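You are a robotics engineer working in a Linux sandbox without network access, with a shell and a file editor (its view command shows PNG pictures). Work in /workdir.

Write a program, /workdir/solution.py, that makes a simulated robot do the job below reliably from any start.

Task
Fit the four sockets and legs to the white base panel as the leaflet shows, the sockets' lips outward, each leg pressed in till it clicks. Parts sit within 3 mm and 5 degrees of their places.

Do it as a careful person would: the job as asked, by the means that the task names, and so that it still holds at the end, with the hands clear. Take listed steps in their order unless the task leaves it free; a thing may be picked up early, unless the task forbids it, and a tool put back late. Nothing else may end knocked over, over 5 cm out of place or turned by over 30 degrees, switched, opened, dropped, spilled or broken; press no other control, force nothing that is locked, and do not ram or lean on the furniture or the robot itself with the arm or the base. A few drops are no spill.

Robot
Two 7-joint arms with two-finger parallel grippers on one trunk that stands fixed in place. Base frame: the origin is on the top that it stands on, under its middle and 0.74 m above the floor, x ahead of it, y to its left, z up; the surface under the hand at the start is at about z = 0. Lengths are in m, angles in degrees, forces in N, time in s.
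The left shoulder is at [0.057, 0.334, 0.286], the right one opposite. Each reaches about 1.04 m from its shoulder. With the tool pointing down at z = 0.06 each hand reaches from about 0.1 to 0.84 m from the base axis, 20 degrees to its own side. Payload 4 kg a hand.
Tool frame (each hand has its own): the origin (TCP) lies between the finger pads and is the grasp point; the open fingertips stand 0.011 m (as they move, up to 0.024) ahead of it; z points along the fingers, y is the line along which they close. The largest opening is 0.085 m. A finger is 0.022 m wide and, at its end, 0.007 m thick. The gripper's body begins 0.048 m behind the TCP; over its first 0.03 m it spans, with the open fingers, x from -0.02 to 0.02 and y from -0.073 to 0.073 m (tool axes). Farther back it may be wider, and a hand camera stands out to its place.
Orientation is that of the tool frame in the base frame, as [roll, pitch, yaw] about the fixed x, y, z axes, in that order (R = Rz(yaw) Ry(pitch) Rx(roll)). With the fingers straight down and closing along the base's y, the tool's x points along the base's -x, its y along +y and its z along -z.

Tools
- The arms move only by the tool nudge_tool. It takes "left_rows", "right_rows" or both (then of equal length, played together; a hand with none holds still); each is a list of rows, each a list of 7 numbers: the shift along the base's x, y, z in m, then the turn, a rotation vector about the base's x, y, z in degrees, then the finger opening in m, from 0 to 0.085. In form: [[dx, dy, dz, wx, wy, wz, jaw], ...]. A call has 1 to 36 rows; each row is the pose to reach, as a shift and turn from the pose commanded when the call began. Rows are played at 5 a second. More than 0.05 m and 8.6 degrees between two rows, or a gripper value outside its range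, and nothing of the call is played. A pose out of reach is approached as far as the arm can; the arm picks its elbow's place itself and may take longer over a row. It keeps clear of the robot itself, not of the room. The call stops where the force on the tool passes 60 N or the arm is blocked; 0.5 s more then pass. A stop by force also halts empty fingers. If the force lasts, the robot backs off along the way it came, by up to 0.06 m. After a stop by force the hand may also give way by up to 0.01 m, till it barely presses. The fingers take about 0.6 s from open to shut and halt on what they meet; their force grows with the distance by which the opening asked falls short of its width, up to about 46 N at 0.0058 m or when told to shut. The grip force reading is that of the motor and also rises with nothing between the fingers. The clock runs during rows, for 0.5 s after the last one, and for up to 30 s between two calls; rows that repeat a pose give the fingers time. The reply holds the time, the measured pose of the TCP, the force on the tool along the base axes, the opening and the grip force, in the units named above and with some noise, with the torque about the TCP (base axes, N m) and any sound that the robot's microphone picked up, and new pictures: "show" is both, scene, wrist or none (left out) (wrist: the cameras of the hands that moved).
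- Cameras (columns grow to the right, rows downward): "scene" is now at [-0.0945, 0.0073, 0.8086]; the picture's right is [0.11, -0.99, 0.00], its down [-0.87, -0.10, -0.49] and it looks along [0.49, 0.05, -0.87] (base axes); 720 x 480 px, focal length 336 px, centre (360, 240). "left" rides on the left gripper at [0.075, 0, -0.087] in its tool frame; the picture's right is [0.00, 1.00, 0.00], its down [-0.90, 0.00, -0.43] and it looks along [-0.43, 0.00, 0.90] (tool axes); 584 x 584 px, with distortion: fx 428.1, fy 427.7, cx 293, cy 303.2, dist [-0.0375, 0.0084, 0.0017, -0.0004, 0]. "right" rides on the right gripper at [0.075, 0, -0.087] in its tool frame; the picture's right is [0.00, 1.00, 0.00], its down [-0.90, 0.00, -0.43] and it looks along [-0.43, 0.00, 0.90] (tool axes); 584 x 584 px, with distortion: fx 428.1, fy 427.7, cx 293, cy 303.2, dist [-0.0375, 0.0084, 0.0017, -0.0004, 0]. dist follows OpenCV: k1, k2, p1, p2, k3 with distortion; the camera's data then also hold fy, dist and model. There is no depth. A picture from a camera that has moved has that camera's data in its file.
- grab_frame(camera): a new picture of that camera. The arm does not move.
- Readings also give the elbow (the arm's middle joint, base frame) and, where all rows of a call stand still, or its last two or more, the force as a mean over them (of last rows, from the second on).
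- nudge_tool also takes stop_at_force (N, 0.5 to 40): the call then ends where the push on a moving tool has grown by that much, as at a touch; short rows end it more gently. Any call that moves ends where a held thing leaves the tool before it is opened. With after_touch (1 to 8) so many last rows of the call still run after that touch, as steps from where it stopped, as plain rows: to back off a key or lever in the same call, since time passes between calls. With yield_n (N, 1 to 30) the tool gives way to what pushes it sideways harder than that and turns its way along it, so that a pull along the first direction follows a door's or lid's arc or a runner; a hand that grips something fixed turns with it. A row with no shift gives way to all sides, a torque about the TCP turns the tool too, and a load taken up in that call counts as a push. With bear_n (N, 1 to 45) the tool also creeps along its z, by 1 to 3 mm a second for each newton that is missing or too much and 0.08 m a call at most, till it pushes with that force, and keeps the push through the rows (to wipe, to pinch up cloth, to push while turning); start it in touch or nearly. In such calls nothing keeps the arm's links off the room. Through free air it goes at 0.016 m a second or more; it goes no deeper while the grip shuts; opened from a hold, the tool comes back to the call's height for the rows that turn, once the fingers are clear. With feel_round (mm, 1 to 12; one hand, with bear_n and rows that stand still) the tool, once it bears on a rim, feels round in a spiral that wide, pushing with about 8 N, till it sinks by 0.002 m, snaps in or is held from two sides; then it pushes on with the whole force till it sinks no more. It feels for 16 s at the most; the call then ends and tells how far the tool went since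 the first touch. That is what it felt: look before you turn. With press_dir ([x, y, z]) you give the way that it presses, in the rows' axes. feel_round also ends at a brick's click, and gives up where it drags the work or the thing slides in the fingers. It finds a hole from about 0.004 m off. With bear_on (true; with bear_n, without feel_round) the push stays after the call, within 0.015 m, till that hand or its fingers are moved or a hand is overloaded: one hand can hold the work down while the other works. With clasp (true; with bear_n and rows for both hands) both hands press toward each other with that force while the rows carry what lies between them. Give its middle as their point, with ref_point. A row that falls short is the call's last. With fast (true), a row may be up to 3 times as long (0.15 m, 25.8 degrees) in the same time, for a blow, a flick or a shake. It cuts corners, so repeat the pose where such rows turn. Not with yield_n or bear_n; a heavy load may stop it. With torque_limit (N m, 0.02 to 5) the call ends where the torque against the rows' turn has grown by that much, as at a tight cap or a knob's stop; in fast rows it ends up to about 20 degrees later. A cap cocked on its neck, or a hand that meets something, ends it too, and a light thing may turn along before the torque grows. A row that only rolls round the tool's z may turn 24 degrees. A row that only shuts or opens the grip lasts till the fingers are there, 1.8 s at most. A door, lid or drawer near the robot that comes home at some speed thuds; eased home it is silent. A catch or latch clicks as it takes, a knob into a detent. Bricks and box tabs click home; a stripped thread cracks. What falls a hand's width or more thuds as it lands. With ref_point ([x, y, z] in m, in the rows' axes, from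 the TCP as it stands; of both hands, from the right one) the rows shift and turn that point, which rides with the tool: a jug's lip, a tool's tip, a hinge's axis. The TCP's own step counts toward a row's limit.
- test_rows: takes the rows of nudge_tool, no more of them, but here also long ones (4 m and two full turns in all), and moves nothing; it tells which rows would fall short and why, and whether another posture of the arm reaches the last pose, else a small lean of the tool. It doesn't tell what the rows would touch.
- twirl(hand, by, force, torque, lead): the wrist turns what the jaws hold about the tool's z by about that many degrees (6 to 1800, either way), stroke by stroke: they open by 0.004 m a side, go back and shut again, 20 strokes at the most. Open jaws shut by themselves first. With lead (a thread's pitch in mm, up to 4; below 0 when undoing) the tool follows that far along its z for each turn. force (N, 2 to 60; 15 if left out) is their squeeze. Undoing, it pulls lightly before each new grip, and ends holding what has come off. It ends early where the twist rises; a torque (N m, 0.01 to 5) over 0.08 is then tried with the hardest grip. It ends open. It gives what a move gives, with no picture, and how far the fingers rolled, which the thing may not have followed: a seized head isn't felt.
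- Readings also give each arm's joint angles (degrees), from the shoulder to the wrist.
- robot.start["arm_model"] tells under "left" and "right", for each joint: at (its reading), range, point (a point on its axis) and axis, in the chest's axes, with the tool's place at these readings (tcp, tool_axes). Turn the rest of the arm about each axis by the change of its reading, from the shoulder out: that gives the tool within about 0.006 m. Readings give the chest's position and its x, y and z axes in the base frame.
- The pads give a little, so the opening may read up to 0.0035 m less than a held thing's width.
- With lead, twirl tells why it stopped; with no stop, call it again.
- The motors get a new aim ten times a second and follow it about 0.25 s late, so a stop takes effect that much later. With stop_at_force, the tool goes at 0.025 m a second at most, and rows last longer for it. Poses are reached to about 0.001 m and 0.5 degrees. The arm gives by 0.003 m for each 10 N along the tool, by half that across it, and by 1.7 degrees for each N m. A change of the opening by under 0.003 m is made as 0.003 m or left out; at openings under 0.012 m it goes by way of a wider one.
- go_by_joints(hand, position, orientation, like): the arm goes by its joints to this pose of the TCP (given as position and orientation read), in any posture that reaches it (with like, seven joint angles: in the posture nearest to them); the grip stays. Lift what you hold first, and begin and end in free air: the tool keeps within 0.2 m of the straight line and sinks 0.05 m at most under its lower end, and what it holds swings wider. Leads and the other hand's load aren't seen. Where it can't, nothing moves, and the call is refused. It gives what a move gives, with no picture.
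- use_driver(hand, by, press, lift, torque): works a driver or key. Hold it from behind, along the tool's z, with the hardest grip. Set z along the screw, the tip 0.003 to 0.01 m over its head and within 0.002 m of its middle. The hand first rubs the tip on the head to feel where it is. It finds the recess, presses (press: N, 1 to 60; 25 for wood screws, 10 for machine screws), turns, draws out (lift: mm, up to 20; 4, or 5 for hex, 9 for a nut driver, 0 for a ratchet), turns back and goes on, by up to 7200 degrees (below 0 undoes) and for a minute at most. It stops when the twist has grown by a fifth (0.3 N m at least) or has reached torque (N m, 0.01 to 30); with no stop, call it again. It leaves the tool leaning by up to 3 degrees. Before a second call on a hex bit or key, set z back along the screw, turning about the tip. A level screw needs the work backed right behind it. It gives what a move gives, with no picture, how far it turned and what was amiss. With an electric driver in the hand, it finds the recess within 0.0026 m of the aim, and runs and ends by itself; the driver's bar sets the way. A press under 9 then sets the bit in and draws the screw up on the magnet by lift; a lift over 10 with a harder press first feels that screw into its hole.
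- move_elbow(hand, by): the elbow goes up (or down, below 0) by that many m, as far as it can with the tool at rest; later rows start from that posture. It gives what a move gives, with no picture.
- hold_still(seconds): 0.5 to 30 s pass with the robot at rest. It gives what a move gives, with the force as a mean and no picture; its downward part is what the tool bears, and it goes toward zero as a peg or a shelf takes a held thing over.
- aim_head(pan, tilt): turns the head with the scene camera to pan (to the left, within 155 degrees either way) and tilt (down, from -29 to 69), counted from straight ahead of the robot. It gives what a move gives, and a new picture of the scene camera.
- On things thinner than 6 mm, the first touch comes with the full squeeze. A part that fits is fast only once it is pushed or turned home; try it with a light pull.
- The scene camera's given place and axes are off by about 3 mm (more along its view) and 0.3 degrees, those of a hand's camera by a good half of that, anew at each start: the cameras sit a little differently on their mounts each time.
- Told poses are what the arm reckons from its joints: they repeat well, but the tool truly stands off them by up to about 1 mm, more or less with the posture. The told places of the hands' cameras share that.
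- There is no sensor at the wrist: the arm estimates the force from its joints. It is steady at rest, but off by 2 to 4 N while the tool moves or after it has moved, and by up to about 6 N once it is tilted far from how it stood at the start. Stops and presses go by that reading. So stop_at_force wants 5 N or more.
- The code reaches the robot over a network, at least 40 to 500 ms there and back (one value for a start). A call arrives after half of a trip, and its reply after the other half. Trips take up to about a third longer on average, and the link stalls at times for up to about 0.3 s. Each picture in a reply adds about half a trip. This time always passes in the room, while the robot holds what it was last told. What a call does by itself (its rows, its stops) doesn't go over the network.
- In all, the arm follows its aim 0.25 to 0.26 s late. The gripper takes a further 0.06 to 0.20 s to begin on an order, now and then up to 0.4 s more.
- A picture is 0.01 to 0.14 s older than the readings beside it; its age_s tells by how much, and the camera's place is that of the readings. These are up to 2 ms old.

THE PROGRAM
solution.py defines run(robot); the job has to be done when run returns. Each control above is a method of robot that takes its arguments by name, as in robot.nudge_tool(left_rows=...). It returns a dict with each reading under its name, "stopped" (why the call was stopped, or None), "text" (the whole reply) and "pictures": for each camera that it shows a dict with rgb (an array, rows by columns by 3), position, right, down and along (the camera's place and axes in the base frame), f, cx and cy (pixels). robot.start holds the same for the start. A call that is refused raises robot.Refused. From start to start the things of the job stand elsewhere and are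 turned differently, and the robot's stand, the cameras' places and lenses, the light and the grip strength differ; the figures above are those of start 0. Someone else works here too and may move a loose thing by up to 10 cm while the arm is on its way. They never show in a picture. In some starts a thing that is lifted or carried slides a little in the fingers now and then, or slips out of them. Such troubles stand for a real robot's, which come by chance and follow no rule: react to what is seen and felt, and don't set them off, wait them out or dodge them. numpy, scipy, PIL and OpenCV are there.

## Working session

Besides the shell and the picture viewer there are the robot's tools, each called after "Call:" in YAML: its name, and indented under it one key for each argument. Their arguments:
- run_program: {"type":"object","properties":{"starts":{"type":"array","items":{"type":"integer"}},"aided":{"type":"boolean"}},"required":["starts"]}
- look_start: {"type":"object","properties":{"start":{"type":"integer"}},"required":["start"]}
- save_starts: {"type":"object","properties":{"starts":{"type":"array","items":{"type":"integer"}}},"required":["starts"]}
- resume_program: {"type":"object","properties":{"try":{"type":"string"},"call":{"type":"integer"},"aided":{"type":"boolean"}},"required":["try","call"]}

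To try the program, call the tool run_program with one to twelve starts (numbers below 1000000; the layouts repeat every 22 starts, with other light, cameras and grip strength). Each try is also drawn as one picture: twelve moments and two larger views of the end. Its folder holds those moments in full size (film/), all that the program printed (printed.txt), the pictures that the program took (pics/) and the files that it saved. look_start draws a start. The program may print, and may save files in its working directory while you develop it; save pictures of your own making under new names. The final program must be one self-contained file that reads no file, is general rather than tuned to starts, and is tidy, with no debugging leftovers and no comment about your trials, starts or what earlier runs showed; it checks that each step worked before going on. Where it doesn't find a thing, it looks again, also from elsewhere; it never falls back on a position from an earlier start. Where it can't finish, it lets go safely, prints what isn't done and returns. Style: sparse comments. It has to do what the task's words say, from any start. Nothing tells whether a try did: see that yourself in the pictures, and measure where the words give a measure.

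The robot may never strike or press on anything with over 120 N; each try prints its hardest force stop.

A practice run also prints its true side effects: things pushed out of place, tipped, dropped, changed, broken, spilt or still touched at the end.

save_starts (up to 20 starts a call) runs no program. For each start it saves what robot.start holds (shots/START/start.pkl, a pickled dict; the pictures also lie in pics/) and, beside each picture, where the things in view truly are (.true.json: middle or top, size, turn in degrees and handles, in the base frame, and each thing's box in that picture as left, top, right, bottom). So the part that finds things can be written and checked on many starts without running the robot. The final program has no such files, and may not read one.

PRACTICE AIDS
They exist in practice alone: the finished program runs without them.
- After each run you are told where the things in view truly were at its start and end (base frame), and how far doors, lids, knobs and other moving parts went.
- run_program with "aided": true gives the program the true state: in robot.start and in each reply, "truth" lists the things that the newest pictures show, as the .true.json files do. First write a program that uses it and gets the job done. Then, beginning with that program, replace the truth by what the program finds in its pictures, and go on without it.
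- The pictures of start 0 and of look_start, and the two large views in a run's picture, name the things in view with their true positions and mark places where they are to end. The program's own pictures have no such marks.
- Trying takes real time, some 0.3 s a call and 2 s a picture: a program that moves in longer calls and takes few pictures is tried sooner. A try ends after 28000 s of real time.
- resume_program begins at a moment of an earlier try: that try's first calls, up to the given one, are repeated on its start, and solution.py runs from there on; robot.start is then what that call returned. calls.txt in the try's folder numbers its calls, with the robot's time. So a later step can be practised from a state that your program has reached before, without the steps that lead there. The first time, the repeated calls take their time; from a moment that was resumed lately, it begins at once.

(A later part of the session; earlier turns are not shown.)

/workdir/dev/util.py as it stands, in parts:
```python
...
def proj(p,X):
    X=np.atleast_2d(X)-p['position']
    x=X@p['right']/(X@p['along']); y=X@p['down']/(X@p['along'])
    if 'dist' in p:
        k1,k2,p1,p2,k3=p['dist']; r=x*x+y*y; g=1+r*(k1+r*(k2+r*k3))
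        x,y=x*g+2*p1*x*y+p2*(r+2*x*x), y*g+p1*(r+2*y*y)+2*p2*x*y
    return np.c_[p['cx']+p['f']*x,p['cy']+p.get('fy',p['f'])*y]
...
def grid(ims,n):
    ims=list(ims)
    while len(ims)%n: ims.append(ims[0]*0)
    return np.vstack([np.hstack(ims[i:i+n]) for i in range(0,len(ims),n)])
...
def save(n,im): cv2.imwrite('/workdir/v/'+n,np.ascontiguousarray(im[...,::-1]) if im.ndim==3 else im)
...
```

Call:
run_program:
  starts: [2,3,6,8,9,10,13,14,15,16,19,21]
  aided: true

```text
start 2: the program ran to its end; ended at 78 s after 22 calls; force stops 0; side effects: none; picture: runs/009_start2/film.png
truly, at the start (base frame, m): cabinet base panel middle [0.479, 0.014, 0.009], turned 84.0 degrees; leg socket middle [0.481, -0.497, 0.022], turned 97.0 degrees; leg socket middle [0.323, -0.422, 0.024], turned 169.0 degrees; leg socket middle [0.437, 0.469, 0.021], turned -3.0 degrees; leg socket middle [0.328, 0.312, 0.025], turned -136.0 degrees; plinth leg middle [0.569, -0.382, 0.041], turned 110.0 degrees; plinth leg middle [0.538, -0.298, 0.041], turned 110.0 degrees; plinth leg middle [0.55, 0.295, 0.041], turned 90.0 degrees; plinth leg middle [0.55, 0.385, 0.041], turned 90.0 degrees; leg parts board middle [0.48, 0.34, 0.02], turned 90.0 degrees; leg parts board middle [0.488, -0.364, 0.02], turned 110.0 degrees; leg leaflet middle [0.18, -0.01, 0.133], turned 87.0 degrees
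truly, at the end (base frame, m): cabinet base panel middle [0.479, 0.014, 0.009], turned 84.0 degrees; leg socket middle [0.481, -0.497, 0.022], turned 97.0 degrees; leg socket middle [0.323, -0.422, 0.024], turned 169.0 degrees; leg socket middle [0.437, 0.469, 0.021], turned -3.0 degrees; leg socket middle [0.328, 0.312, 0.025], turned -136.0 degrees; plinth leg middle [0.569, -0.382, 0.041], turned 110.0 degrees; plinth leg middle [0.538, -0.298, 0.041], turned 110.0 degrees; plinth leg middle [0.55, 0.295, 0.041], turned 90.0 degrees; plinth leg middle [0.55, 0.385, 0.041], turned 90.0 degrees; leg parts board middle [0.488, -0.364, 0.02], turned 110.0 degrees; leg parts board middle [0.48, 0.34, 0.02], turned 90.0 degrees

start 3: the program ran to its end; ended at 84 s after 22 calls; force stops 0; side effects: none; picture: runs/009_start3/film.png
truly, at the start (base frame, m): cabinet base panel middle [0.438, -0.025, 0.009], turned 88.0 degrees; leg socket middle [0.561, -0.479, 0.021], turned -16.0 degrees; leg socket middle [0.397, -0.295, 0.035], turned 180.0 degrees; leg socket middle [0.392, 0.202, 0.025], turned 165.0 degrees; leg socket middle [0.335, 0.445, 0.021], turned 136.0 degrees; plinth leg middle [0.55, -0.385, 0.041], turned 90.0 degrees; plinth leg middle [0.55, -0.295, 0.041], turned 90.0 degrees; plinth leg middle [0.532, 0.267, 0.041], turned 88.0 degrees; plinth leg middle [0.535, 0.357, 0.041], turned 88.0 degrees; leg parts board middle [0.463, 0.314, 0.02], turned 88.0 degrees; leg parts board middle [0.48, -0.34, 0.02], turned 90.0 degrees; leg leaflet middle [0.168, 0.007, 0.133], turned 89.0 degrees
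truly, at the end (base frame, m): cabinet base panel middle [0.438, -0.025, 0.009], turned 88.0 degrees; leg socket middle [0.561, -0.479, 0.021], turned -16.0 degrees; leg socket middle [0.397, -0.295, 0.035], turned 180.0 degrees; leg socket middle [0.392, 0.202, 0.025], turned 165.0 degrees; leg socket middle [0.335, 0.445, 0.021], turned 136.0 degrees; plinth leg middle [0.55, -0.385, 0.041], turned 90.0 degrees; plinth leg middle [0.55, -0.295, 0.041], turned 90.0 degrees; plinth leg middle [0.532, 0.267, 0.041], turned 88.0 degrees; plinth leg middle [0.535, 0.357, 0.041], turned 88.0 degrees; leg parts board middle [0.48, -0.34, 0.02], turned 90.0 degrees; leg parts board middle [0.463, 0.314, 0.02], turned 88.0 degrees

start 6: the program ran to its end; ended at 78 s after 22 calls; force stops 0; side effects: none; picture: runs/009_start6/film.png
truly, at the start (base frame, m): cabinet base panel middle [0.475, -0.017, 0.009], turned 94.0 degrees; leg socket middle [0.336, -0.419, 0.023], turned -152.0 degrees; leg socket middle [0.445, -0.254, 0.025], turned -143.0 degrees; leg socket middle [0.369, 0.446, 0.021], turned 175.0 degrees; leg socket middle [0.637, 0.156, 0.021], turned -49.0 degrees; plinth leg middle [0.584, -0.396, 0.041], turned 94.0 degrees; plinth leg middle [0.579, -0.306, 0.041], turned 94.0 degrees; plinth leg middle [0.547, 0.293, 0.041], turned 97.0 degrees; plinth leg middle [0.537, 0.382, 0.041], turned 97.0 degrees; leg parts board middle [0.512, -0.355, 0.02], turned 94.0 degrees; leg parts board middle [0.473, 0.33, 0.02], turned 97.0 degrees; leg leaflet middle [0.176, -0.01, 0.133], turned 93.0 degrees
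truly, at the end (base frame, m): cabinet base panel middle [0.475, -0.017, 0.009], turned 94.0 degrees; leg socket middle [0.336, -0.419, 0.023], turned -152.0 degrees; leg socket middle [0.445, -0.254, 0.025], turned -143.0 degrees; leg socket middle [0.369, 0.446, 0.021], turned 175.0 degrees; leg socket middle [0.637, 0.156, 0.021], turned -49.0 degrees; plinth leg middle [0.584, -0.396, 0.041], turned 94.0 degrees; plinth leg middle [0.579, -0.306, 0.041], turned 94.0 degrees; plinth leg middle [0.547, 0.293, 0.041], turned 97.0 degrees; plinth leg middle [0.537, 0.382, 0.041], turned 97.0 degrees; leg parts board middle [0.512, -0.355, 0.02], turned 94.0 degrees; leg parts board middle [0.473, 0.33, 0.02], turned 97.0 degrees

start 8: the program ran to its end; ended at 78 s after 22 calls; force stops 0; side effects: none; picture: runs/009_start8/film.png
truly, at the start (base frame, m): cabinet base panel middle [0.467, 0.005, 0.009], turned 88.0 degrees; leg socket middle [0.43, -0.475, 0.022], turned 87.0 degrees; leg socket middle [0.356, -0.249, 0.021], turned -117.0 degrees; leg socket middle [0.427, 0.49, 0.021], turned 53.0 degrees; leg socket middle [0.622, 0.094, 0.021], turned -94.0 degrees; plinth leg middle [0.58, -0.397, 0.041], turned 89.0 degrees; plinth leg middle [0.582, -0.307, 0.041], turned 89.0 degrees; plinth leg middle [0.572, 0.291, 0.041], turned 89.0 degrees; plinth leg middle [0.574, 0.381, 0.041], turned 89.0 degrees; leg parts board middle [0.511, -0.351, 0.02], turned 89.0 degrees; leg parts board middle [0.503, 0.337, 0.02], turned 89.0 degrees; leg leaflet middle [0.172, -0.022, 0.133], turned 86.0 degrees
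truly, at the end (base frame, m): cabinet base panel middle [0.467, 0.005, 0.009], turned 88.0 degrees; leg socket middle [0.43, -0.475, 0.022], turned 87.0 degrees; leg socket middle [0.356, -0.249, 0.021], turned -117.0 degrees; leg socket middle [0.427, 0.49, 0.021], turned 53.0 degrees; leg socket middle [0.622, 0.094, 0.021], turned -94.0 degrees; plinth leg middle [0.58, -0.397, 0.041], turned 89.0 degrees; plinth leg middle [0.582, -0.307, 0.041], turned 89.0 degrees; plinth leg middle [0.572, 0.291, 0.041], turned 89.0 degrees; plinth leg middle [0.574, 0.381, 0.041], turned 89.0 degrees; leg parts board middle [0.511, -0.351, 0.02], turned 89.0 degrees; leg parts board middle [0.503, 0.337, 0.02], turned 89.0 degrees

start 9: the program ran to its end; ended at 80 s after 22 calls; force stops 0; side effects: none; picture: runs/009_start9/film.png
truly, at the start (base frame, m): cabinet base panel middle [0.493, 0.02, 0.009], turned 94.0 degrees; leg socket middle [0.447, -0.493, 0.021], turned -74.0 degrees; leg socket middle [0.34, -0.286, 0.03], turned -59.0 degrees; leg socket middle [0.648, 0.144, 0.021], turned 106.0 degrees; leg socket middle [0.43, 0.228, 0.031], turned -38.0 degrees; plinth leg middle [0.55, -0.385, 0.041], turned 90.0 degrees; plinth leg middle [0.55, -0.295, 0.041], turned 90.0 degrees; plinth leg middle [0.55, 0.295, 0.041], turned 90.0 degrees; plinth leg middle [0.55, 0.385, 0.041], turned 90.0 degrees; leg parts board middle [0.48, 0.34, 0.02], turned 90.0 degrees; leg parts board middle [0.48, -0.34, 0.02], turned 90.0 degrees; leg leaflet middle [0.175, -0.001, 0.133], turned 92.0 degrees
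truly, at the end (base frame, m): cabinet base panel middle [0.493, 0.02, 0.009], turned 94.0 degrees; leg socket middle [0.447, -0.493, 0.021], turned -74.0 degrees; leg socket middle [0.34, -0.286, 0.03], turned -59.0 degrees; leg socket middle [0.648, 0.144, 0.021], turned 106.0 degrees; leg socket middle [0.43, 0.228, 0.031], turned -38.0 degrees; plinth leg middle [0.55, -0.385, 0.041], turned 90.0 degrees; plinth leg middle [0.55, -0.295, 0.041], turned 90.0 degrees; plinth leg middle [0.55, 0.295, 0.041], turned 90.0 degrees; plinth leg middle [0.55, 0.385, 0.041], turned 90.0 degrees; leg parts board middle [0.48, 0.34, 0.02], turned 90.0 degrees; leg parts board middle [0.48, -0.34, 0.02], turned 90.0 degrees

start 10: the program ran to its end; ended at 83 s after 22 calls; force stops 0; side effects: none; picture: runs/009_start10/film.png
truly, at the start (base frame, m): cabinet base panel middle [0.465, 0.0, 0.009], turned 90.0 degrees; leg socket middle [0.413, -0.473, 0.022], turned 86.0 degrees; leg socket middle [0.37, -0.248, 0.029], turned -157.0 degrees; leg socket middle [0.421, 0.248, 0.03], turned 39.0 degrees; leg socket middle [0.359, 0.422, 0.034], turned 91.0 degrees; plinth leg middle [0.555, -0.39, 0.041], turned 91.0 degrees; plinth leg middle [0.554, -0.3, 0.041], turned 91.0 degrees; plinth leg middle [0.55, 0.295, 0.041], turned 90.0 degrees; plinth leg middle [0.55, 0.385, 0.041], turned 90.0 degrees; leg parts board middle [0.48, 0.34, 0.02], turned 90.0 degrees; leg parts board middle [0.485, -0.346, 0.02], turned 91.0 degrees; leg leaflet middle [0.175, 0.019, 0.133], turned 90.0 degrees
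truly, at the end (base frame, m): cabinet base panel middle [0.465, 0.0, 0.009], turned 90.0 degrees; leg socket middle [0.413, -0.473, 0.022], turned 86.0 degrees; leg socket middle [0.37, -0.248, 0.029], turned -157.0 degrees; leg socket middle [0.421, 0.248, 0.03], turned 39.0 degrees; leg socket middle [0.359, 0.422, 0.034], turned 91.0 degrees; plinth leg middle [0.555, -0.39, 0.041], turned 91.0 degrees; plinth leg middle [0.554, -0.3, 0.041], turned 91.0 degrees; plinth leg middle [0.55, 0.295, 0.041], turned 90.0 degrees; plinth leg middle [0.55, 0.385, 0.041], turned 90.0 degrees; leg parts board middle [0.485, -0.346, 0.02], turned 91.0 degrees; leg parts board middle [0.48, 0.34, 0.02], turned 90.0 degrees

start 13: the program ran to its end; ended at 77 s after 22 calls; force stops 0; side effects: none; picture: runs/009_start13/film.png
truly, at the start (base frame, m): cabinet base panel middle [0.474, -0.014, 0.009], turned 95.0 degrees; leg socket middle [0.366, -0.482, 0.021], turned 139.0 degrees; leg socket middle [0.639, -0.148, 0.021], turned 94.0 degrees; leg socket middle [0.314, 0.294, 0.021], turned 81.0 degrees; leg socket middle [0.435, 0.253, 0.031], turned 96.0 degrees; plinth leg middle [0.56, -0.398, 0.041], turned 95.0 degrees; plinth leg middle [0.553, -0.309, 0.041], turned 95.0 degrees; plinth leg middle [0.55, 0.295, 0.041], turned 90.0 degrees; plinth leg middle [0.55, 0.385, 0.041], turned 90.0 degrees; leg parts board middle [0.48, 0.34, 0.02], turned 90.0 degrees; leg leaflet middle [0.163, -0.028, 0.133], turned 92.0 degrees; leg parts board middle [0.487, -0.359, 0.02], turned 95.0 degrees
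truly, at the end (base frame, m): cabinet base panel middle [0.474, -0.014, 0.009], turned 95.0 degrees; leg socket middle [0.366, -0.482, 0.021], turned 139.0 degrees; leg socket middle [0.639, -0.148, 0.021], turned 94.0 degrees; leg socket middle [0.314, 0.294, 0.021], turned 81.0 degrees; leg socket middle [0.435, 0.253, 0.031], turned 96.0 degrees; plinth leg middle [0.56, -0.398, 0.041], turned 95.0 degrees; plinth leg middle [0.553, -0.309, 0.041], turned 95.0 degrees; plinth leg middle [0.55, 0.295, 0.041], turned 90.0 degrees; plinth leg middle [0.55, 0.385, 0.041], turned 90.0 degrees; leg parts board middle [0.487, -0.359, 0.02], turned 95.0 degrees; leg parts board middle [0.48, 0.34, 0.02], turned 90.0 degrees

start 14: the program ran to its end; ended at 81 s after 23 calls; force stops 0; side effects: none; picture: runs/009_start14/film.png
truly, at the start (base frame, m): cabinet base panel middle [0.467, -0.006, 0.009], turned 99.0 degrees; leg socket middle [0.318, -0.473, 0.021], turned -9.0 degrees; leg socket middle [0.65, -0.082, 0.021], turned -110.0 degrees; leg socket middle [0.47, 0.237, 0.033], turned 135.0 degrees; leg socket middle [0.397, 0.439, 0.021], turned 25.0 degrees; plinth leg middle [0.531, -0.408, 0.041], turned 87.0 degrees; plinth leg middle [0.536, -0.318, 0.041], turned 87.0 degrees; plinth leg middle [0.576, 0.307, 0.041], turned 101.0 degrees; plinth leg middle [0.559, 0.396, 0.041], turned 101.0 degrees; leg parts board middle [0.499, 0.338, 0.02], turned 101.0 degrees; leg leaflet middle [0.175, -0.004, 0.133], turned 94.0 degrees; leg parts board middle [0.463, -0.359, 0.02], turned 87.0 degrees
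truly, at the end (base frame, m): cabinet base panel middle [0.467, -0.006, 0.009], turned 99.0 degrees; leg socket middle [0.318, -0.473, 0.021], turned -9.0 degrees; leg socket middle [0.65, -0.082, 0.021], turned -110.0 degrees; leg socket middle [0.47, 0.237, 0.033], turned 135.0 degrees; leg socket middle [0.397, 0.439, 0.021], turned 25.0 degrees; plinth leg middle [0.531, -0.408, 0.041], turned 87.0 degrees; plinth leg middle [0.536, -0.318, 0.041], turned 87.0 degrees; plinth leg middle [0.576, 0.307, 0.041], turned 101.0 degrees; plinth leg middle [0.559, 0.396, 0.041], turned 101.0 degrees; leg parts board middle [0.463, -0.359, 0.02], turned 87.0 degrees; leg parts board middle [0.499, 0.338, 0.02], turned 101.0 degrees

start 15: the program ran to its end; ended at 79 s after 22 calls; force stops 0; side effects: none; picture: runs/009_start15/film.png
truly, at the start (base frame, m): cabinet base panel middle [0.444, -0.025, 0.009], turned 89.0 degrees; leg socket middle [0.372, -0.409, 0.035], turned 179.0 degrees; leg socket middle [0.39, -0.243, 0.026], turned 147.0 degrees; leg socket middle [0.384, 0.191, 0.027], turned -131.0 degrees; leg socket middle [0.399, 0.403, 0.03], turned -37.0 degrees; plinth leg middle [0.524, -0.411, 0.041], turned 89.0 degrees; plinth leg middle [0.525, -0.321, 0.041], turned 89.0 degrees; plinth leg middle [0.532, 0.269, 0.041], turned 89.0 degrees; plinth leg middle [0.533, 0.359, 0.041], turned 89.0 degrees; leg parts board middle [0.455, -0.365, 0.02], turned 89.0 degrees; leg parts board middle [0.462, 0.315, 0.02], turned 89.0 degrees; leg leaflet middle [0.181, 0.022, 0.133], turned 89.0 degrees
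truly, at the end (base frame, m): cabinet base panel middle [0.444, -0.025, 0.009], turned 89.0 degrees; leg socket middle [0.372, -0.409, 0.035], turned 179.0 degrees; leg socket middle [0.39, -0.243, 0.026], turned 147.0 degrees; leg socket middle [0.384, 0.191, 0.027], turned -131.0 degrees; leg socket middle [0.399, 0.403, 0.03], turned -37.0 degrees; plinth leg middle [0.524, -0.411, 0.041], turned 89.0 degrees; plinth leg middle [0.525, -0.321, 0.041], turned 89.0 degrees; plinth leg middle [0.532, 0.269, 0.041], turned 89.0 degrees; plinth leg middle [0.533, 0.359, 0.041], turned 89.0 degrees; leg parts board middle [0.455, -0.365, 0.02], turned 89.0 degrees; leg parts board middle [0.462, 0.315, 0.02], turned 89.0 degrees

start 16: the program ran to its end; ended at 78 s after 22 calls; force stops 0; side effects: none; picture: runs/009_start16/film.png
truly, at the start (base frame, m): cabinet base panel middle [0.574, -0.019, 0.009], turned 89.0 degrees; leg socket middle [0.592, -0.518, 0.021], turned -49.0 degrees; leg socket middle [0.483, -0.396, 0.035], turned -136.0 degrees; leg socket middle [0.542, 0.21, 0.025], turned 153.0 degrees; leg socket middle [0.431, 0.273, 0.021], turned -93.0 degrees; plinth leg middle [0.613, -0.422, 0.041], turned 79.0 degrees; plinth leg middle [0.63, -0.333, 0.041], turned 79.0 degrees; plinth leg middle [0.665, 0.275, 0.041], turned 89.0 degrees; plinth leg middle [0.666, 0.365, 0.041], turned 89.0 degrees; leg leaflet middle [0.247, -0.017, 0.133], turned 100.0 degrees; leg parts board middle [0.553, -0.365, 0.02], turned 79.0 degrees; leg parts board middle [0.596, 0.321, 0.02], turned 89.0 degrees
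truly, at the end (base frame, m): cabinet base panel middle [0.574, -0.019, 0.009], turned 89.0 degrees; leg socket middle [0.592, -0.518, 0.021], turned -49.0 degrees; leg socket middle [0.483, -0.396, 0.035], turned -136.0 degrees; leg socket middle [0.542, 0.21, 0.025], turned 153.0 degrees; leg socket middle [0.431, 0.273, 0.021], turned -93.0 degrees; plinth leg middle [0.613, -0.422, 0.041], turned 79.0 degrees; plinth leg middle [0.63, -0.333, 0.041], turned 79.0 degrees; plinth leg middle [0.665, 0.275, 0.041], turned 89.0 degrees; plinth leg middle [0.666, 0.365, 0.041], turned 89.0 degrees; leg parts board middle [0.553, -0.365, 0.02], turned 79.0 degrees; leg parts board middle [0.596, 0.321, 0.02], turned 89.0 degrees

start 19: the program ran to its end; ended at 78 s after 22 calls; force stops 0; side effects: none; picture: runs/009_start19/film.png
truly, at the start (base frame, m): cabinet base panel middle [0.474, -0.024, 0.009], turned 94.0 degrees; leg socket middle [0.434, -0.359, 0.035], turned -84.0 degrees; leg socket middle [0.515, -0.244, 0.021], turned 6.0 degrees; leg socket middle [0.404, 0.21, 0.032], turned -53.0 degrees; leg socket middle [0.387, 0.455, 0.021], turned 115.0 degrees; plinth leg middle [0.584, -0.403, 0.041], turned 94.0 degrees; plinth leg middle [0.578, -0.313, 0.041], turned 94.0 degrees; plinth leg middle [0.539, 0.275, 0.041], turned 94.0 degrees; plinth leg middle [0.533, 0.365, 0.041], turned 94.0 degrees; leg parts board middle [0.466, 0.316, 0.02], turned 94.0 degrees; leg parts board middle [0.511, -0.363, 0.02], turned 94.0 degrees; leg leaflet middle [0.178, 0.009, 0.133], turned 93.0 degrees
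truly, at the end (base frame, m): cabinet base panel middle [0.474, -0.024, 0.009], turned 94.0 degrees; leg socket middle [0.434, -0.359, 0.035], turned -84.0 degrees; leg socket middle [0.515, -0.244, 0.021], turned 6.0 degrees; leg socket middle [0.404, 0.21, 0.032], turned -53.0 degrees; leg socket middle [0.387, 0.455, 0.021], turned 115.0 degrees; plinth leg middle [0.584, -0.403, 0.041], turned 94.0 degrees; plinth leg middle [0.578, -0.313, 0.041], turned 94.0 degrees; plinth leg middle [0.539, 0.275, 0.041], turned 94.0 degrees; plinth leg middle [0.533, 0.365, 0.041], turned 94.0 degrees; leg parts board middle [0.511, -0.363, 0.02], turned 94.0 degrees; leg parts board middle [0.466, 0.316, 0.02], turned 94.0 degrees

start 21: the program ran to its end; ended at 77 s after 22 calls; force stops 0; side effects: none; picture: runs/009_start21/film.png
truly, at the start (base frame, m): cabinet base panel middle [0.482, 0.021, 0.009], turned 88.0 degrees; leg socket middle [0.616, -0.197, 0.021], turned 24.0 degrees; leg socket middle [0.397, -0.24, 0.021], turned 175.0 degrees; leg socket middle [0.65, 0.181, 0.021], turned -92.0 degrees; leg socket middle [0.335, 0.408, 0.031], turned -30.0 degrees; plinth leg middle [0.551, -0.4, 0.041], turned 92.0 degrees; plinth leg middle [0.548, -0.31, 0.041], turned 92.0 degrees; plinth leg middle [0.55, 0.295, 0.041], turned 90.0 degrees; plinth leg middle [0.55, 0.385, 0.041], turned 90.0 degrees; leg parts board middle [0.48, 0.34, 0.02], turned 90.0 degrees; leg leaflet middle [0.173, -0.009, 0.133], turned 92.0 degrees; leg parts board middle [0.48, -0.357, 0.02], turned 92.0 degrees
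truly, at the end (base frame, m): cabinet base panel middle [0.482, 0.021, 0.009], turned 88.0 degrees; leg socket middle [0.616, -0.197, 0.021], turned 24.0 degrees; leg socket middle [0.397, -0.24, 0.021], turned 175.0 degrees; leg socket middle [0.65, 0.181, 0.021], turned -92.0 degrees; leg socket middle [0.335, 0.408, 0.031], turned -30.0 degrees; plinth leg middle [0.551, -0.4, 0.041], turned 92.0 degrees; plinth leg middle [0.548, -0.31, 0.041], turned 92.0 degrees; plinth leg middle [0.55, 0.295, 0.041], turned 90.0 degrees; plinth leg middle [0.55, 0.385, 0.041], turned 90.0 degrees; leg parts board middle [0.48, -0.357, 0.02], turned 92.0 degrees; leg parts board middle [0.48, 0.34, 0.02], turned 90.0 degrees
```

```bash
cd /workdir && cat > dev/data.py <<'E'
import glob,pickle,sys
sys.path.insert(0,'/workdir/dev')
def datasets(only=None):
    for f in sorted(glob.glob('/workdir/runs/00[89]_start*/log.pkl'),key=lambda f:int(f.split('start')[1].split('/')[0])):
        s=int(f.split('start')[1].split('/')[0])
        if only is None or s in only:
            yield (s,)+pickle.load(open(f,'rb'))
E
python3 - <<'E'
import sys; sys.path.insert(0,'/workdir/dev')
from util import *; from data import *
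ims=[]
for s,truth,log in datasets([2,9,15,16]):
    for h,tag,r in log:
        if (h=='left')==(s in(9,15)) and tag in('s0','s1','s2'):
            ims.append(r['pictures'][h]['rgb'])
save('a.png',grid([cv2.resize(i,(400,400),interpolation=cv2.INTER_AREA) for i in ims],4))
E
```

```text
(no output)
```

View /workdir/v/a.png

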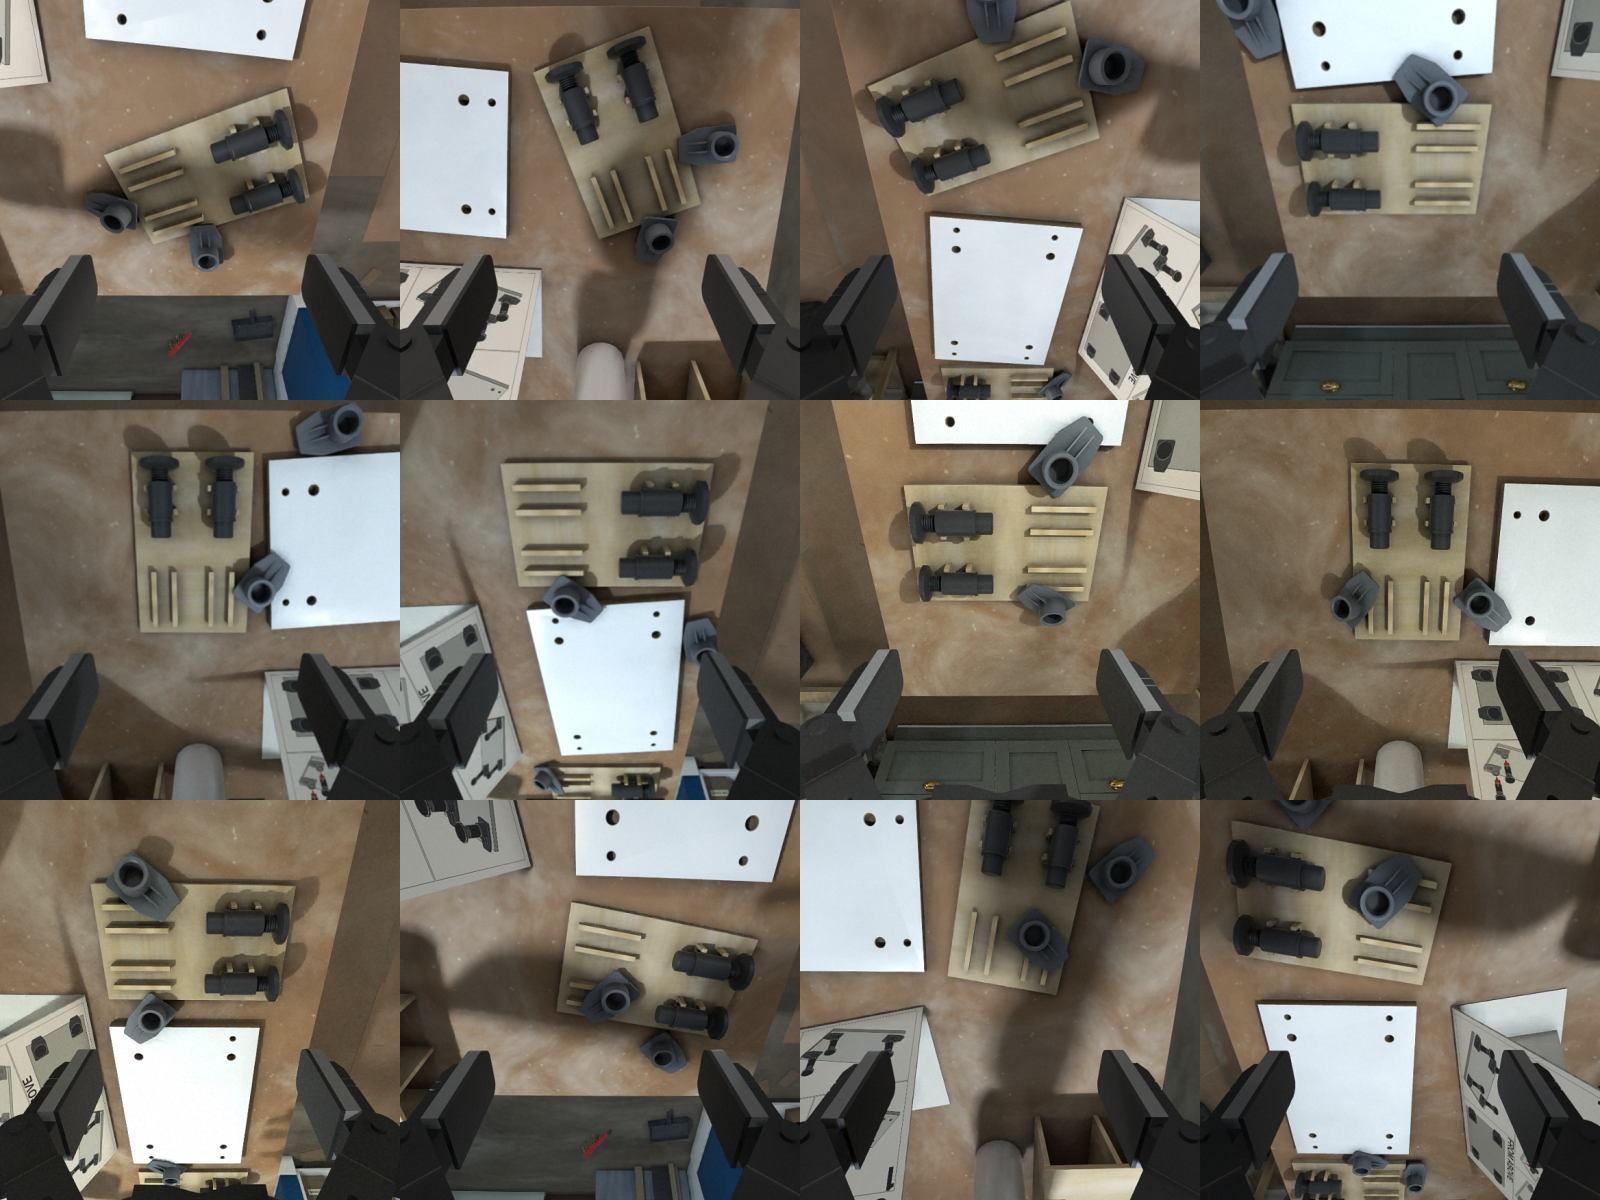

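```bash
cd /workdir && python3 - <<'E'
import sys; sys.path.insert(0,'/workdir/dev')
from util import *; from data import *
ims=[]
for s,truth,log in datasets():
  for H in ('left','right'):
    out=[]
    for h,tag,r in log:
        if h==H and tag in('s1','p0'):
            p=r['pictures'][h]; im=cv2.GaussianBlur(p['rgb'].astype(np.float32),(0,0),1.2)
            c=np.log((im[...,2]+3)/(im[...,0]+3)); g=np.log((im[...,1]+3)/np.sqrt((im[...,0]+3)*(im[...,2]+3))); y=im.mean(2)
            def at(X):
                uv=proj(p,X).round().astype(int); k=(uv>0).all(1)&(uv[:,0]<583)&(uv[:,1]<365); uv=uv[k]
                return (np.median(c[uv[:,1],uv[:,0]]),np.median(y[uv[:,1],uv[:,0]])) if k.sum() else (np.nan,0)
            rn=np.random.randn(200,3)*[1,1,0]
            o=[]
            for t in truth:
                C=np.array(t['centre'])
                if 'panel' in t['name']: o.append('P%.2f/%d'%at(C+[0,.12*np.sign(p['position'][1]),.009]+rn*.03))
                elif (C[1]>0)!=(H=='left') or 'leaflet' in t['name'] or tag=='p0': continue
                else: o.append({'leg socket':'S','plinth leg':'L','leg parts board':'B'}[t['name']]+'%.2f/%d'%at(C+rn*(.05 if 'board' in t['name'] else .008)))
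            out.append(' '.join(o)+' med%.2f'%np.median(c[:360]))
            if tag=='s1' and H=='right': ims.append(cv2.resize(np.clip(128+250*c,0,255).astype(np.uint8)[:440],(390,294),interpolation=cv2.INTER_AREA))
    print(s,H[0],' | '.join(out))
save('a.png',grid(ims[:12],4))
E
```

```text
0 l P0.08/189 S0.16/32 S0.19/47 L0.11/36 L0.11/36 B-0.25/87 med-0.28 | P0.09/195 med-0.01
0 r P0.06/199 S0.15/22 S0.12/51 L0.09/27 L0.11/46 B-0.27/95 med-0.30 | P0.07/217 med-0.26
2 l P-0.01/241 S0.04/59 S0.10/64 L0.02/54 L0.01/53 B-0.30/123 med-0.34 | P0.03/203 med-0.28
2 r P0.09/215 S0.15/50 S0.15/10 L0.09/41 L0.11/50 B-0.27/86 med-0.30 | P0.10/184 med-0.25
3 l P0.06/246 S0.26/61 S0.21/12 L0.18/54 L0.18/50 B-0.18/127 med-0.21 | P0.15/202 med0.14
3 r P0.09/246 S0.30/31 S0.32/34 L0.22/51 L0.23/60 B-0.13/82 med-0.17 | P0.18/215 med0.04
6 l P0.03/251 S0.28/72 S0.30/64 L0.23/61 L0.23/60 B-0.13/140 med-0.14 | P0.19/206 med0.10
6 r P0.03/220 S0.13/9 S0.13/85 L0.06/38 L0.08/45 B-0.30/102 med-0.30 | P0.05/220 med0.03
7 l P0.03/252 S0.21/66 S0.27/55 L0.19/61 L0.18/60 B-0.15/141 med-0.18 | P0.17/201 med0.16
7 r P0.12/228 S0.19/36 S0.24/59 L0.17/47 L0.19/54 B-0.19/103 med-0.22 | P0.15/180 med0.11
8 l P0.03/204 S0.06/45 S0.04/66 L0.02/45 L0.02/45 B-0.32/106 med-0.34 | P0.04/200 med-0.07
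8 r P0.05/223 S0.03/40 S0.12/67 L0.00/41 L0.06/51 B-0.28/111 med-0.33 | P0.06/233 med-0.04
9 l P0.14/222 S0.24/52 S0.22/74 L0.18/49 L0.17/48 B-0.20/113 med-0.21 | P0.15/207 med0.14
9 r P0.11/218 S0.22/43 S0.20/52 L0.14/42 L0.16/50 B-0.22/103 med-0.26 | P0.12/214 med-0.22
10 l P0.06/244 S0.14/63 S0.17/55 L0.11/56 L0.10/55 B-0.23/121 med-0.26 | P0.06/242 med0.03
10 r P0.01/245 S0.10/60 S0.16/89 L0.05/53 L0.07/58 B-0.29/109 med-0.33 | P0.01/236 med-0.03
13 l P0.05/250 S0.09/39 S0.13/47 L0.09/51 L0.09/51 B-0.29/122 med-0.29 | P0.07/221 med-0.00
13 r P0.05/236 S0.14/57 S0.14/66 L0.08/37 L0.09/48 B-0.29/80 med-0.31 | P0.06/226 med-0.23
14 l P0.02/233 S0.11/66 S0.07/51 L0.04/50 L0.04/50 B-0.29/119 med-0.32 | P0.04/232 med0.00
14 r P0.02/252 S0.12/46 S0.22/70 L0.13/50 L0.15/59 B-0.24/93 med-0.25 | P0.10/244 med-0.05
15 l P0.03/224 S0.09/64 S0.07/47 L0.05/49 L0.04/49 B-0.32/109 med-0.35 | P0.03/200 med0.00
15 r P-0.02/251 S-0.03/45 S0.03/64 L-0.03/52 L-0.01/62 B-0.38/80 med-0.41 | P-0.02/220 med-0.04
16 l P0.12/215 S0.21/53 S0.20/64 L0.14/42 L0.14/41 B-0.21/107 med-0.23 | P0.13/217 med0.12
16 r P0.09/224 S0.19/28 S0.17/33 L0.13/28 L0.13/27 B-0.23/52 med-0.23 | P0.10/202 med-0.25
19 l P0.04/214 S0.12/55 S0.12/18 L0.06/46 L0.06/45 B-0.29/113 med-0.32 | P0.05/197 med0.04
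19 r P0.07/216 S0.15/35 S0.19/49 L0.08/35 L0.11/46 B-0.24/84 med-0.28 | P0.09/201 med0.07
21 l P0.11/240 S0.15/90 S0.12/65 L0.12/55 L0.12/52 B-0.19/128 med-0.23 | P0.12/218 med-0.06
21 r P0.04/251 S0.29/66 S0.26/83 L0.13/50 L0.16/57 B-0.20/93 med-0.24 | P0.07/247 med0.03
```

View /workdir/v/a.png

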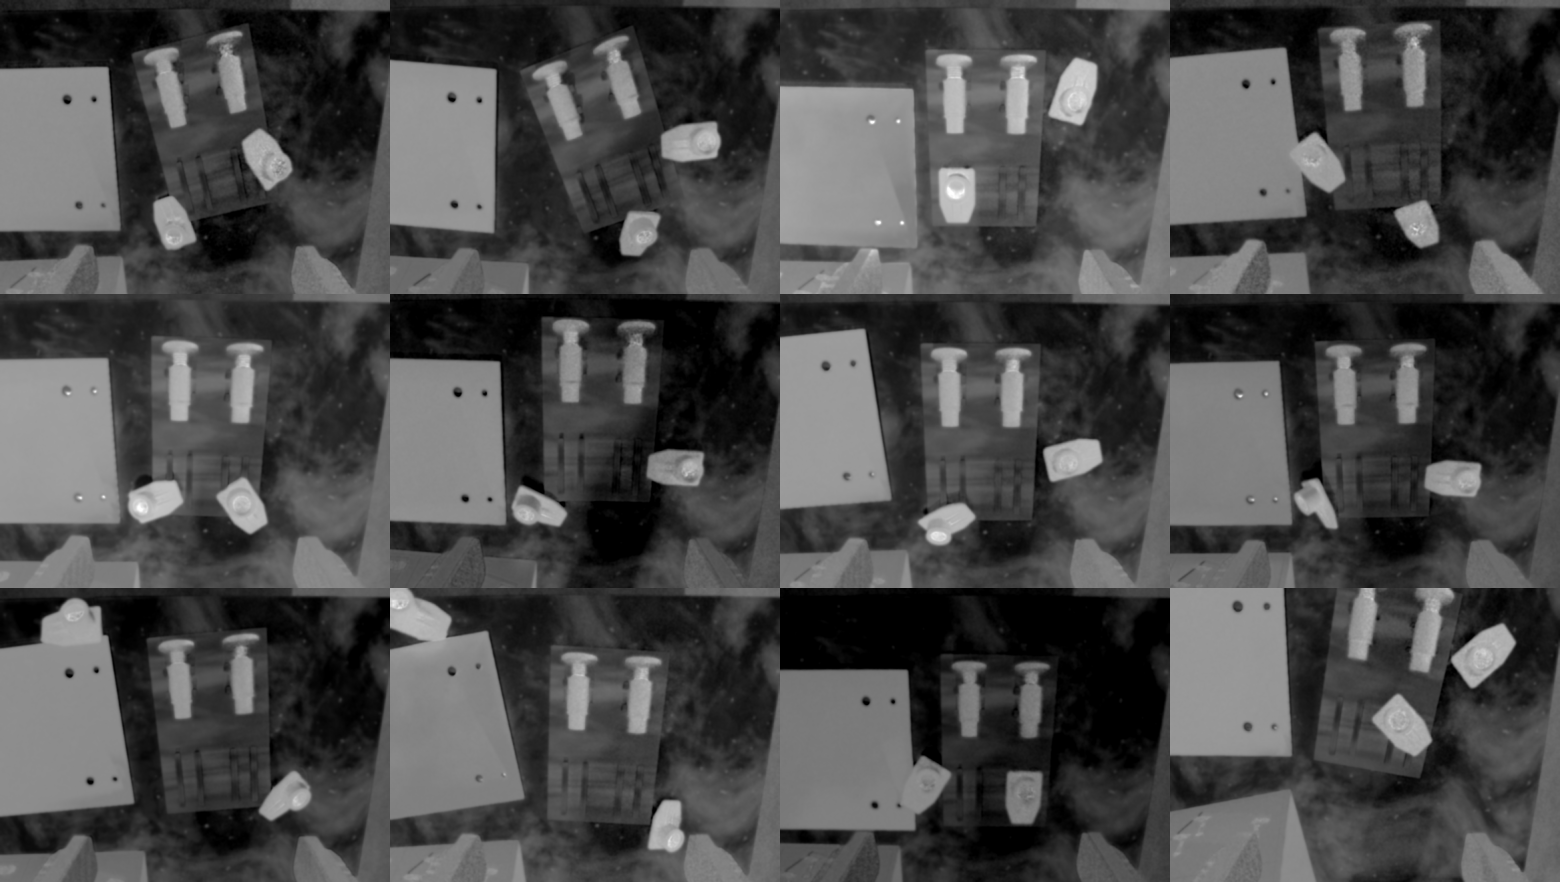

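```bash
cd /workdir; ls -la . src dev runs | head -100
```

```text
.:
total 60
drwxr-xr-x  9 agent agent  4096 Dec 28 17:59 .
drwxr-xr-x 22 root  root   4096 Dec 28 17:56 ..
drwxr-xr-x  2 agent agent  4096 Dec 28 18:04 dev
drwxr-xr-x  2 agent agent  4096 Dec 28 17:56 pics
drwxr-xr-x 20 agent agent  4096 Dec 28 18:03 runs
drwxr-xr-x 28 agent agent  4096 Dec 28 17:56 shots
-rw-r--r--  1 agent agent 18791 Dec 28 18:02 solution.py
drwxr-xr-x  2 agent agent  4096 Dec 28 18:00 src
drwxr-xr-x  3 agent agent  4096 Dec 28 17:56 start0
drwxr-xr-x  2 agent agent  4096 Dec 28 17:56 v

dev:
total 32
drwxr-xr-x 2 agent agent 4096 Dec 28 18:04 .
drwxr-xr-x 9 agent agent 4096 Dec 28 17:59 ..
-rw-r--r-- 1 agent agent 2412 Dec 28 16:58 base.py
-rw-r--r-- 1 agent agent 1893 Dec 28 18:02 collect_tail.py
-rw-r--r-- 1 agent agent  341 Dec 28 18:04 data.py
-rw-r--r-- 1 agent agent 3365 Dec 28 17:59 geo.py
-rw-r--r-- 1 agent agent 1377 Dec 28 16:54 kin.py
-rw-r--r-- 1 agent agent 1438 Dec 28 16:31 util.py

runs:
total 80
drwxr-xr-x 20 agent agent 4096 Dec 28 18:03 .
drwxr-xr-x  9 agent agent 4096 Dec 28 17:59 ..
drwxr-xr-x  2 agent agent 4096 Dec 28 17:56 004_start0
drwxr-xr-x  2 agent agent 4096 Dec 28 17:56 005_start0
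drwxr-xr-x  2 agent agent 4096 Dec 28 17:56 006_start0
drwxr-xr-x  2 agent agent 4096 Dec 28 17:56 007_start0
drwxr-xr-x  4 agent agent 4096 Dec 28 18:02 008_start0
drwxr-xr-x  4 agent agent 4096 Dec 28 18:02 008_start7
drwxr-xr-x  4 agent agent 4096 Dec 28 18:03 009_start10
drwxr-xr-x  4 agent agent 4096 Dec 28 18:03 009_start13
drwxr-xr-x  4 agent agent 4096 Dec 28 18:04 009_start14
drwxr-xr-x  4 agent agent 4096 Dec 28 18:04 009_start15
drwxr-xr-x  4 agent agent 4096 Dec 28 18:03 009_start16
drwxr-xr-x  4 agent agent 4096 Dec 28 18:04 009_start19
drwxr-xr-x  4 agent agent 4096 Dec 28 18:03 009_start2
drwxr-xr-x  4 agent agent 4096 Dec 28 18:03 009_start21
drwxr-xr-x  4 agent agent 4096 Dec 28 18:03 009_start3
drwxr-xr-x  4 agent agent 4096 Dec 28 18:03 009_start6
drwxr-xr-x  4 agent agent 4096 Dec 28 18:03 009_start8
drwxr-xr-x  4 agent agent 4096 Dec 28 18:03 009_start9

src:
total 36
drwxr-xr-x 2 agent agent 4096 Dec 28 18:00 .
drwxr-xr-x 9 agent agent 4096 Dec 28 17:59 ..
-rw-r--r-- 1 agent agent 6887 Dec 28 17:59 a_geom.py
-rw-r--r-- 1 agent agent 1479 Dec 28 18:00 b_parts.py
-rw-r--r-- 1 agent agent 4253 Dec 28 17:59 c_view.py
-rw-r--r-- 1 agent agent 4279 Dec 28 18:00 e_arm.py
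```

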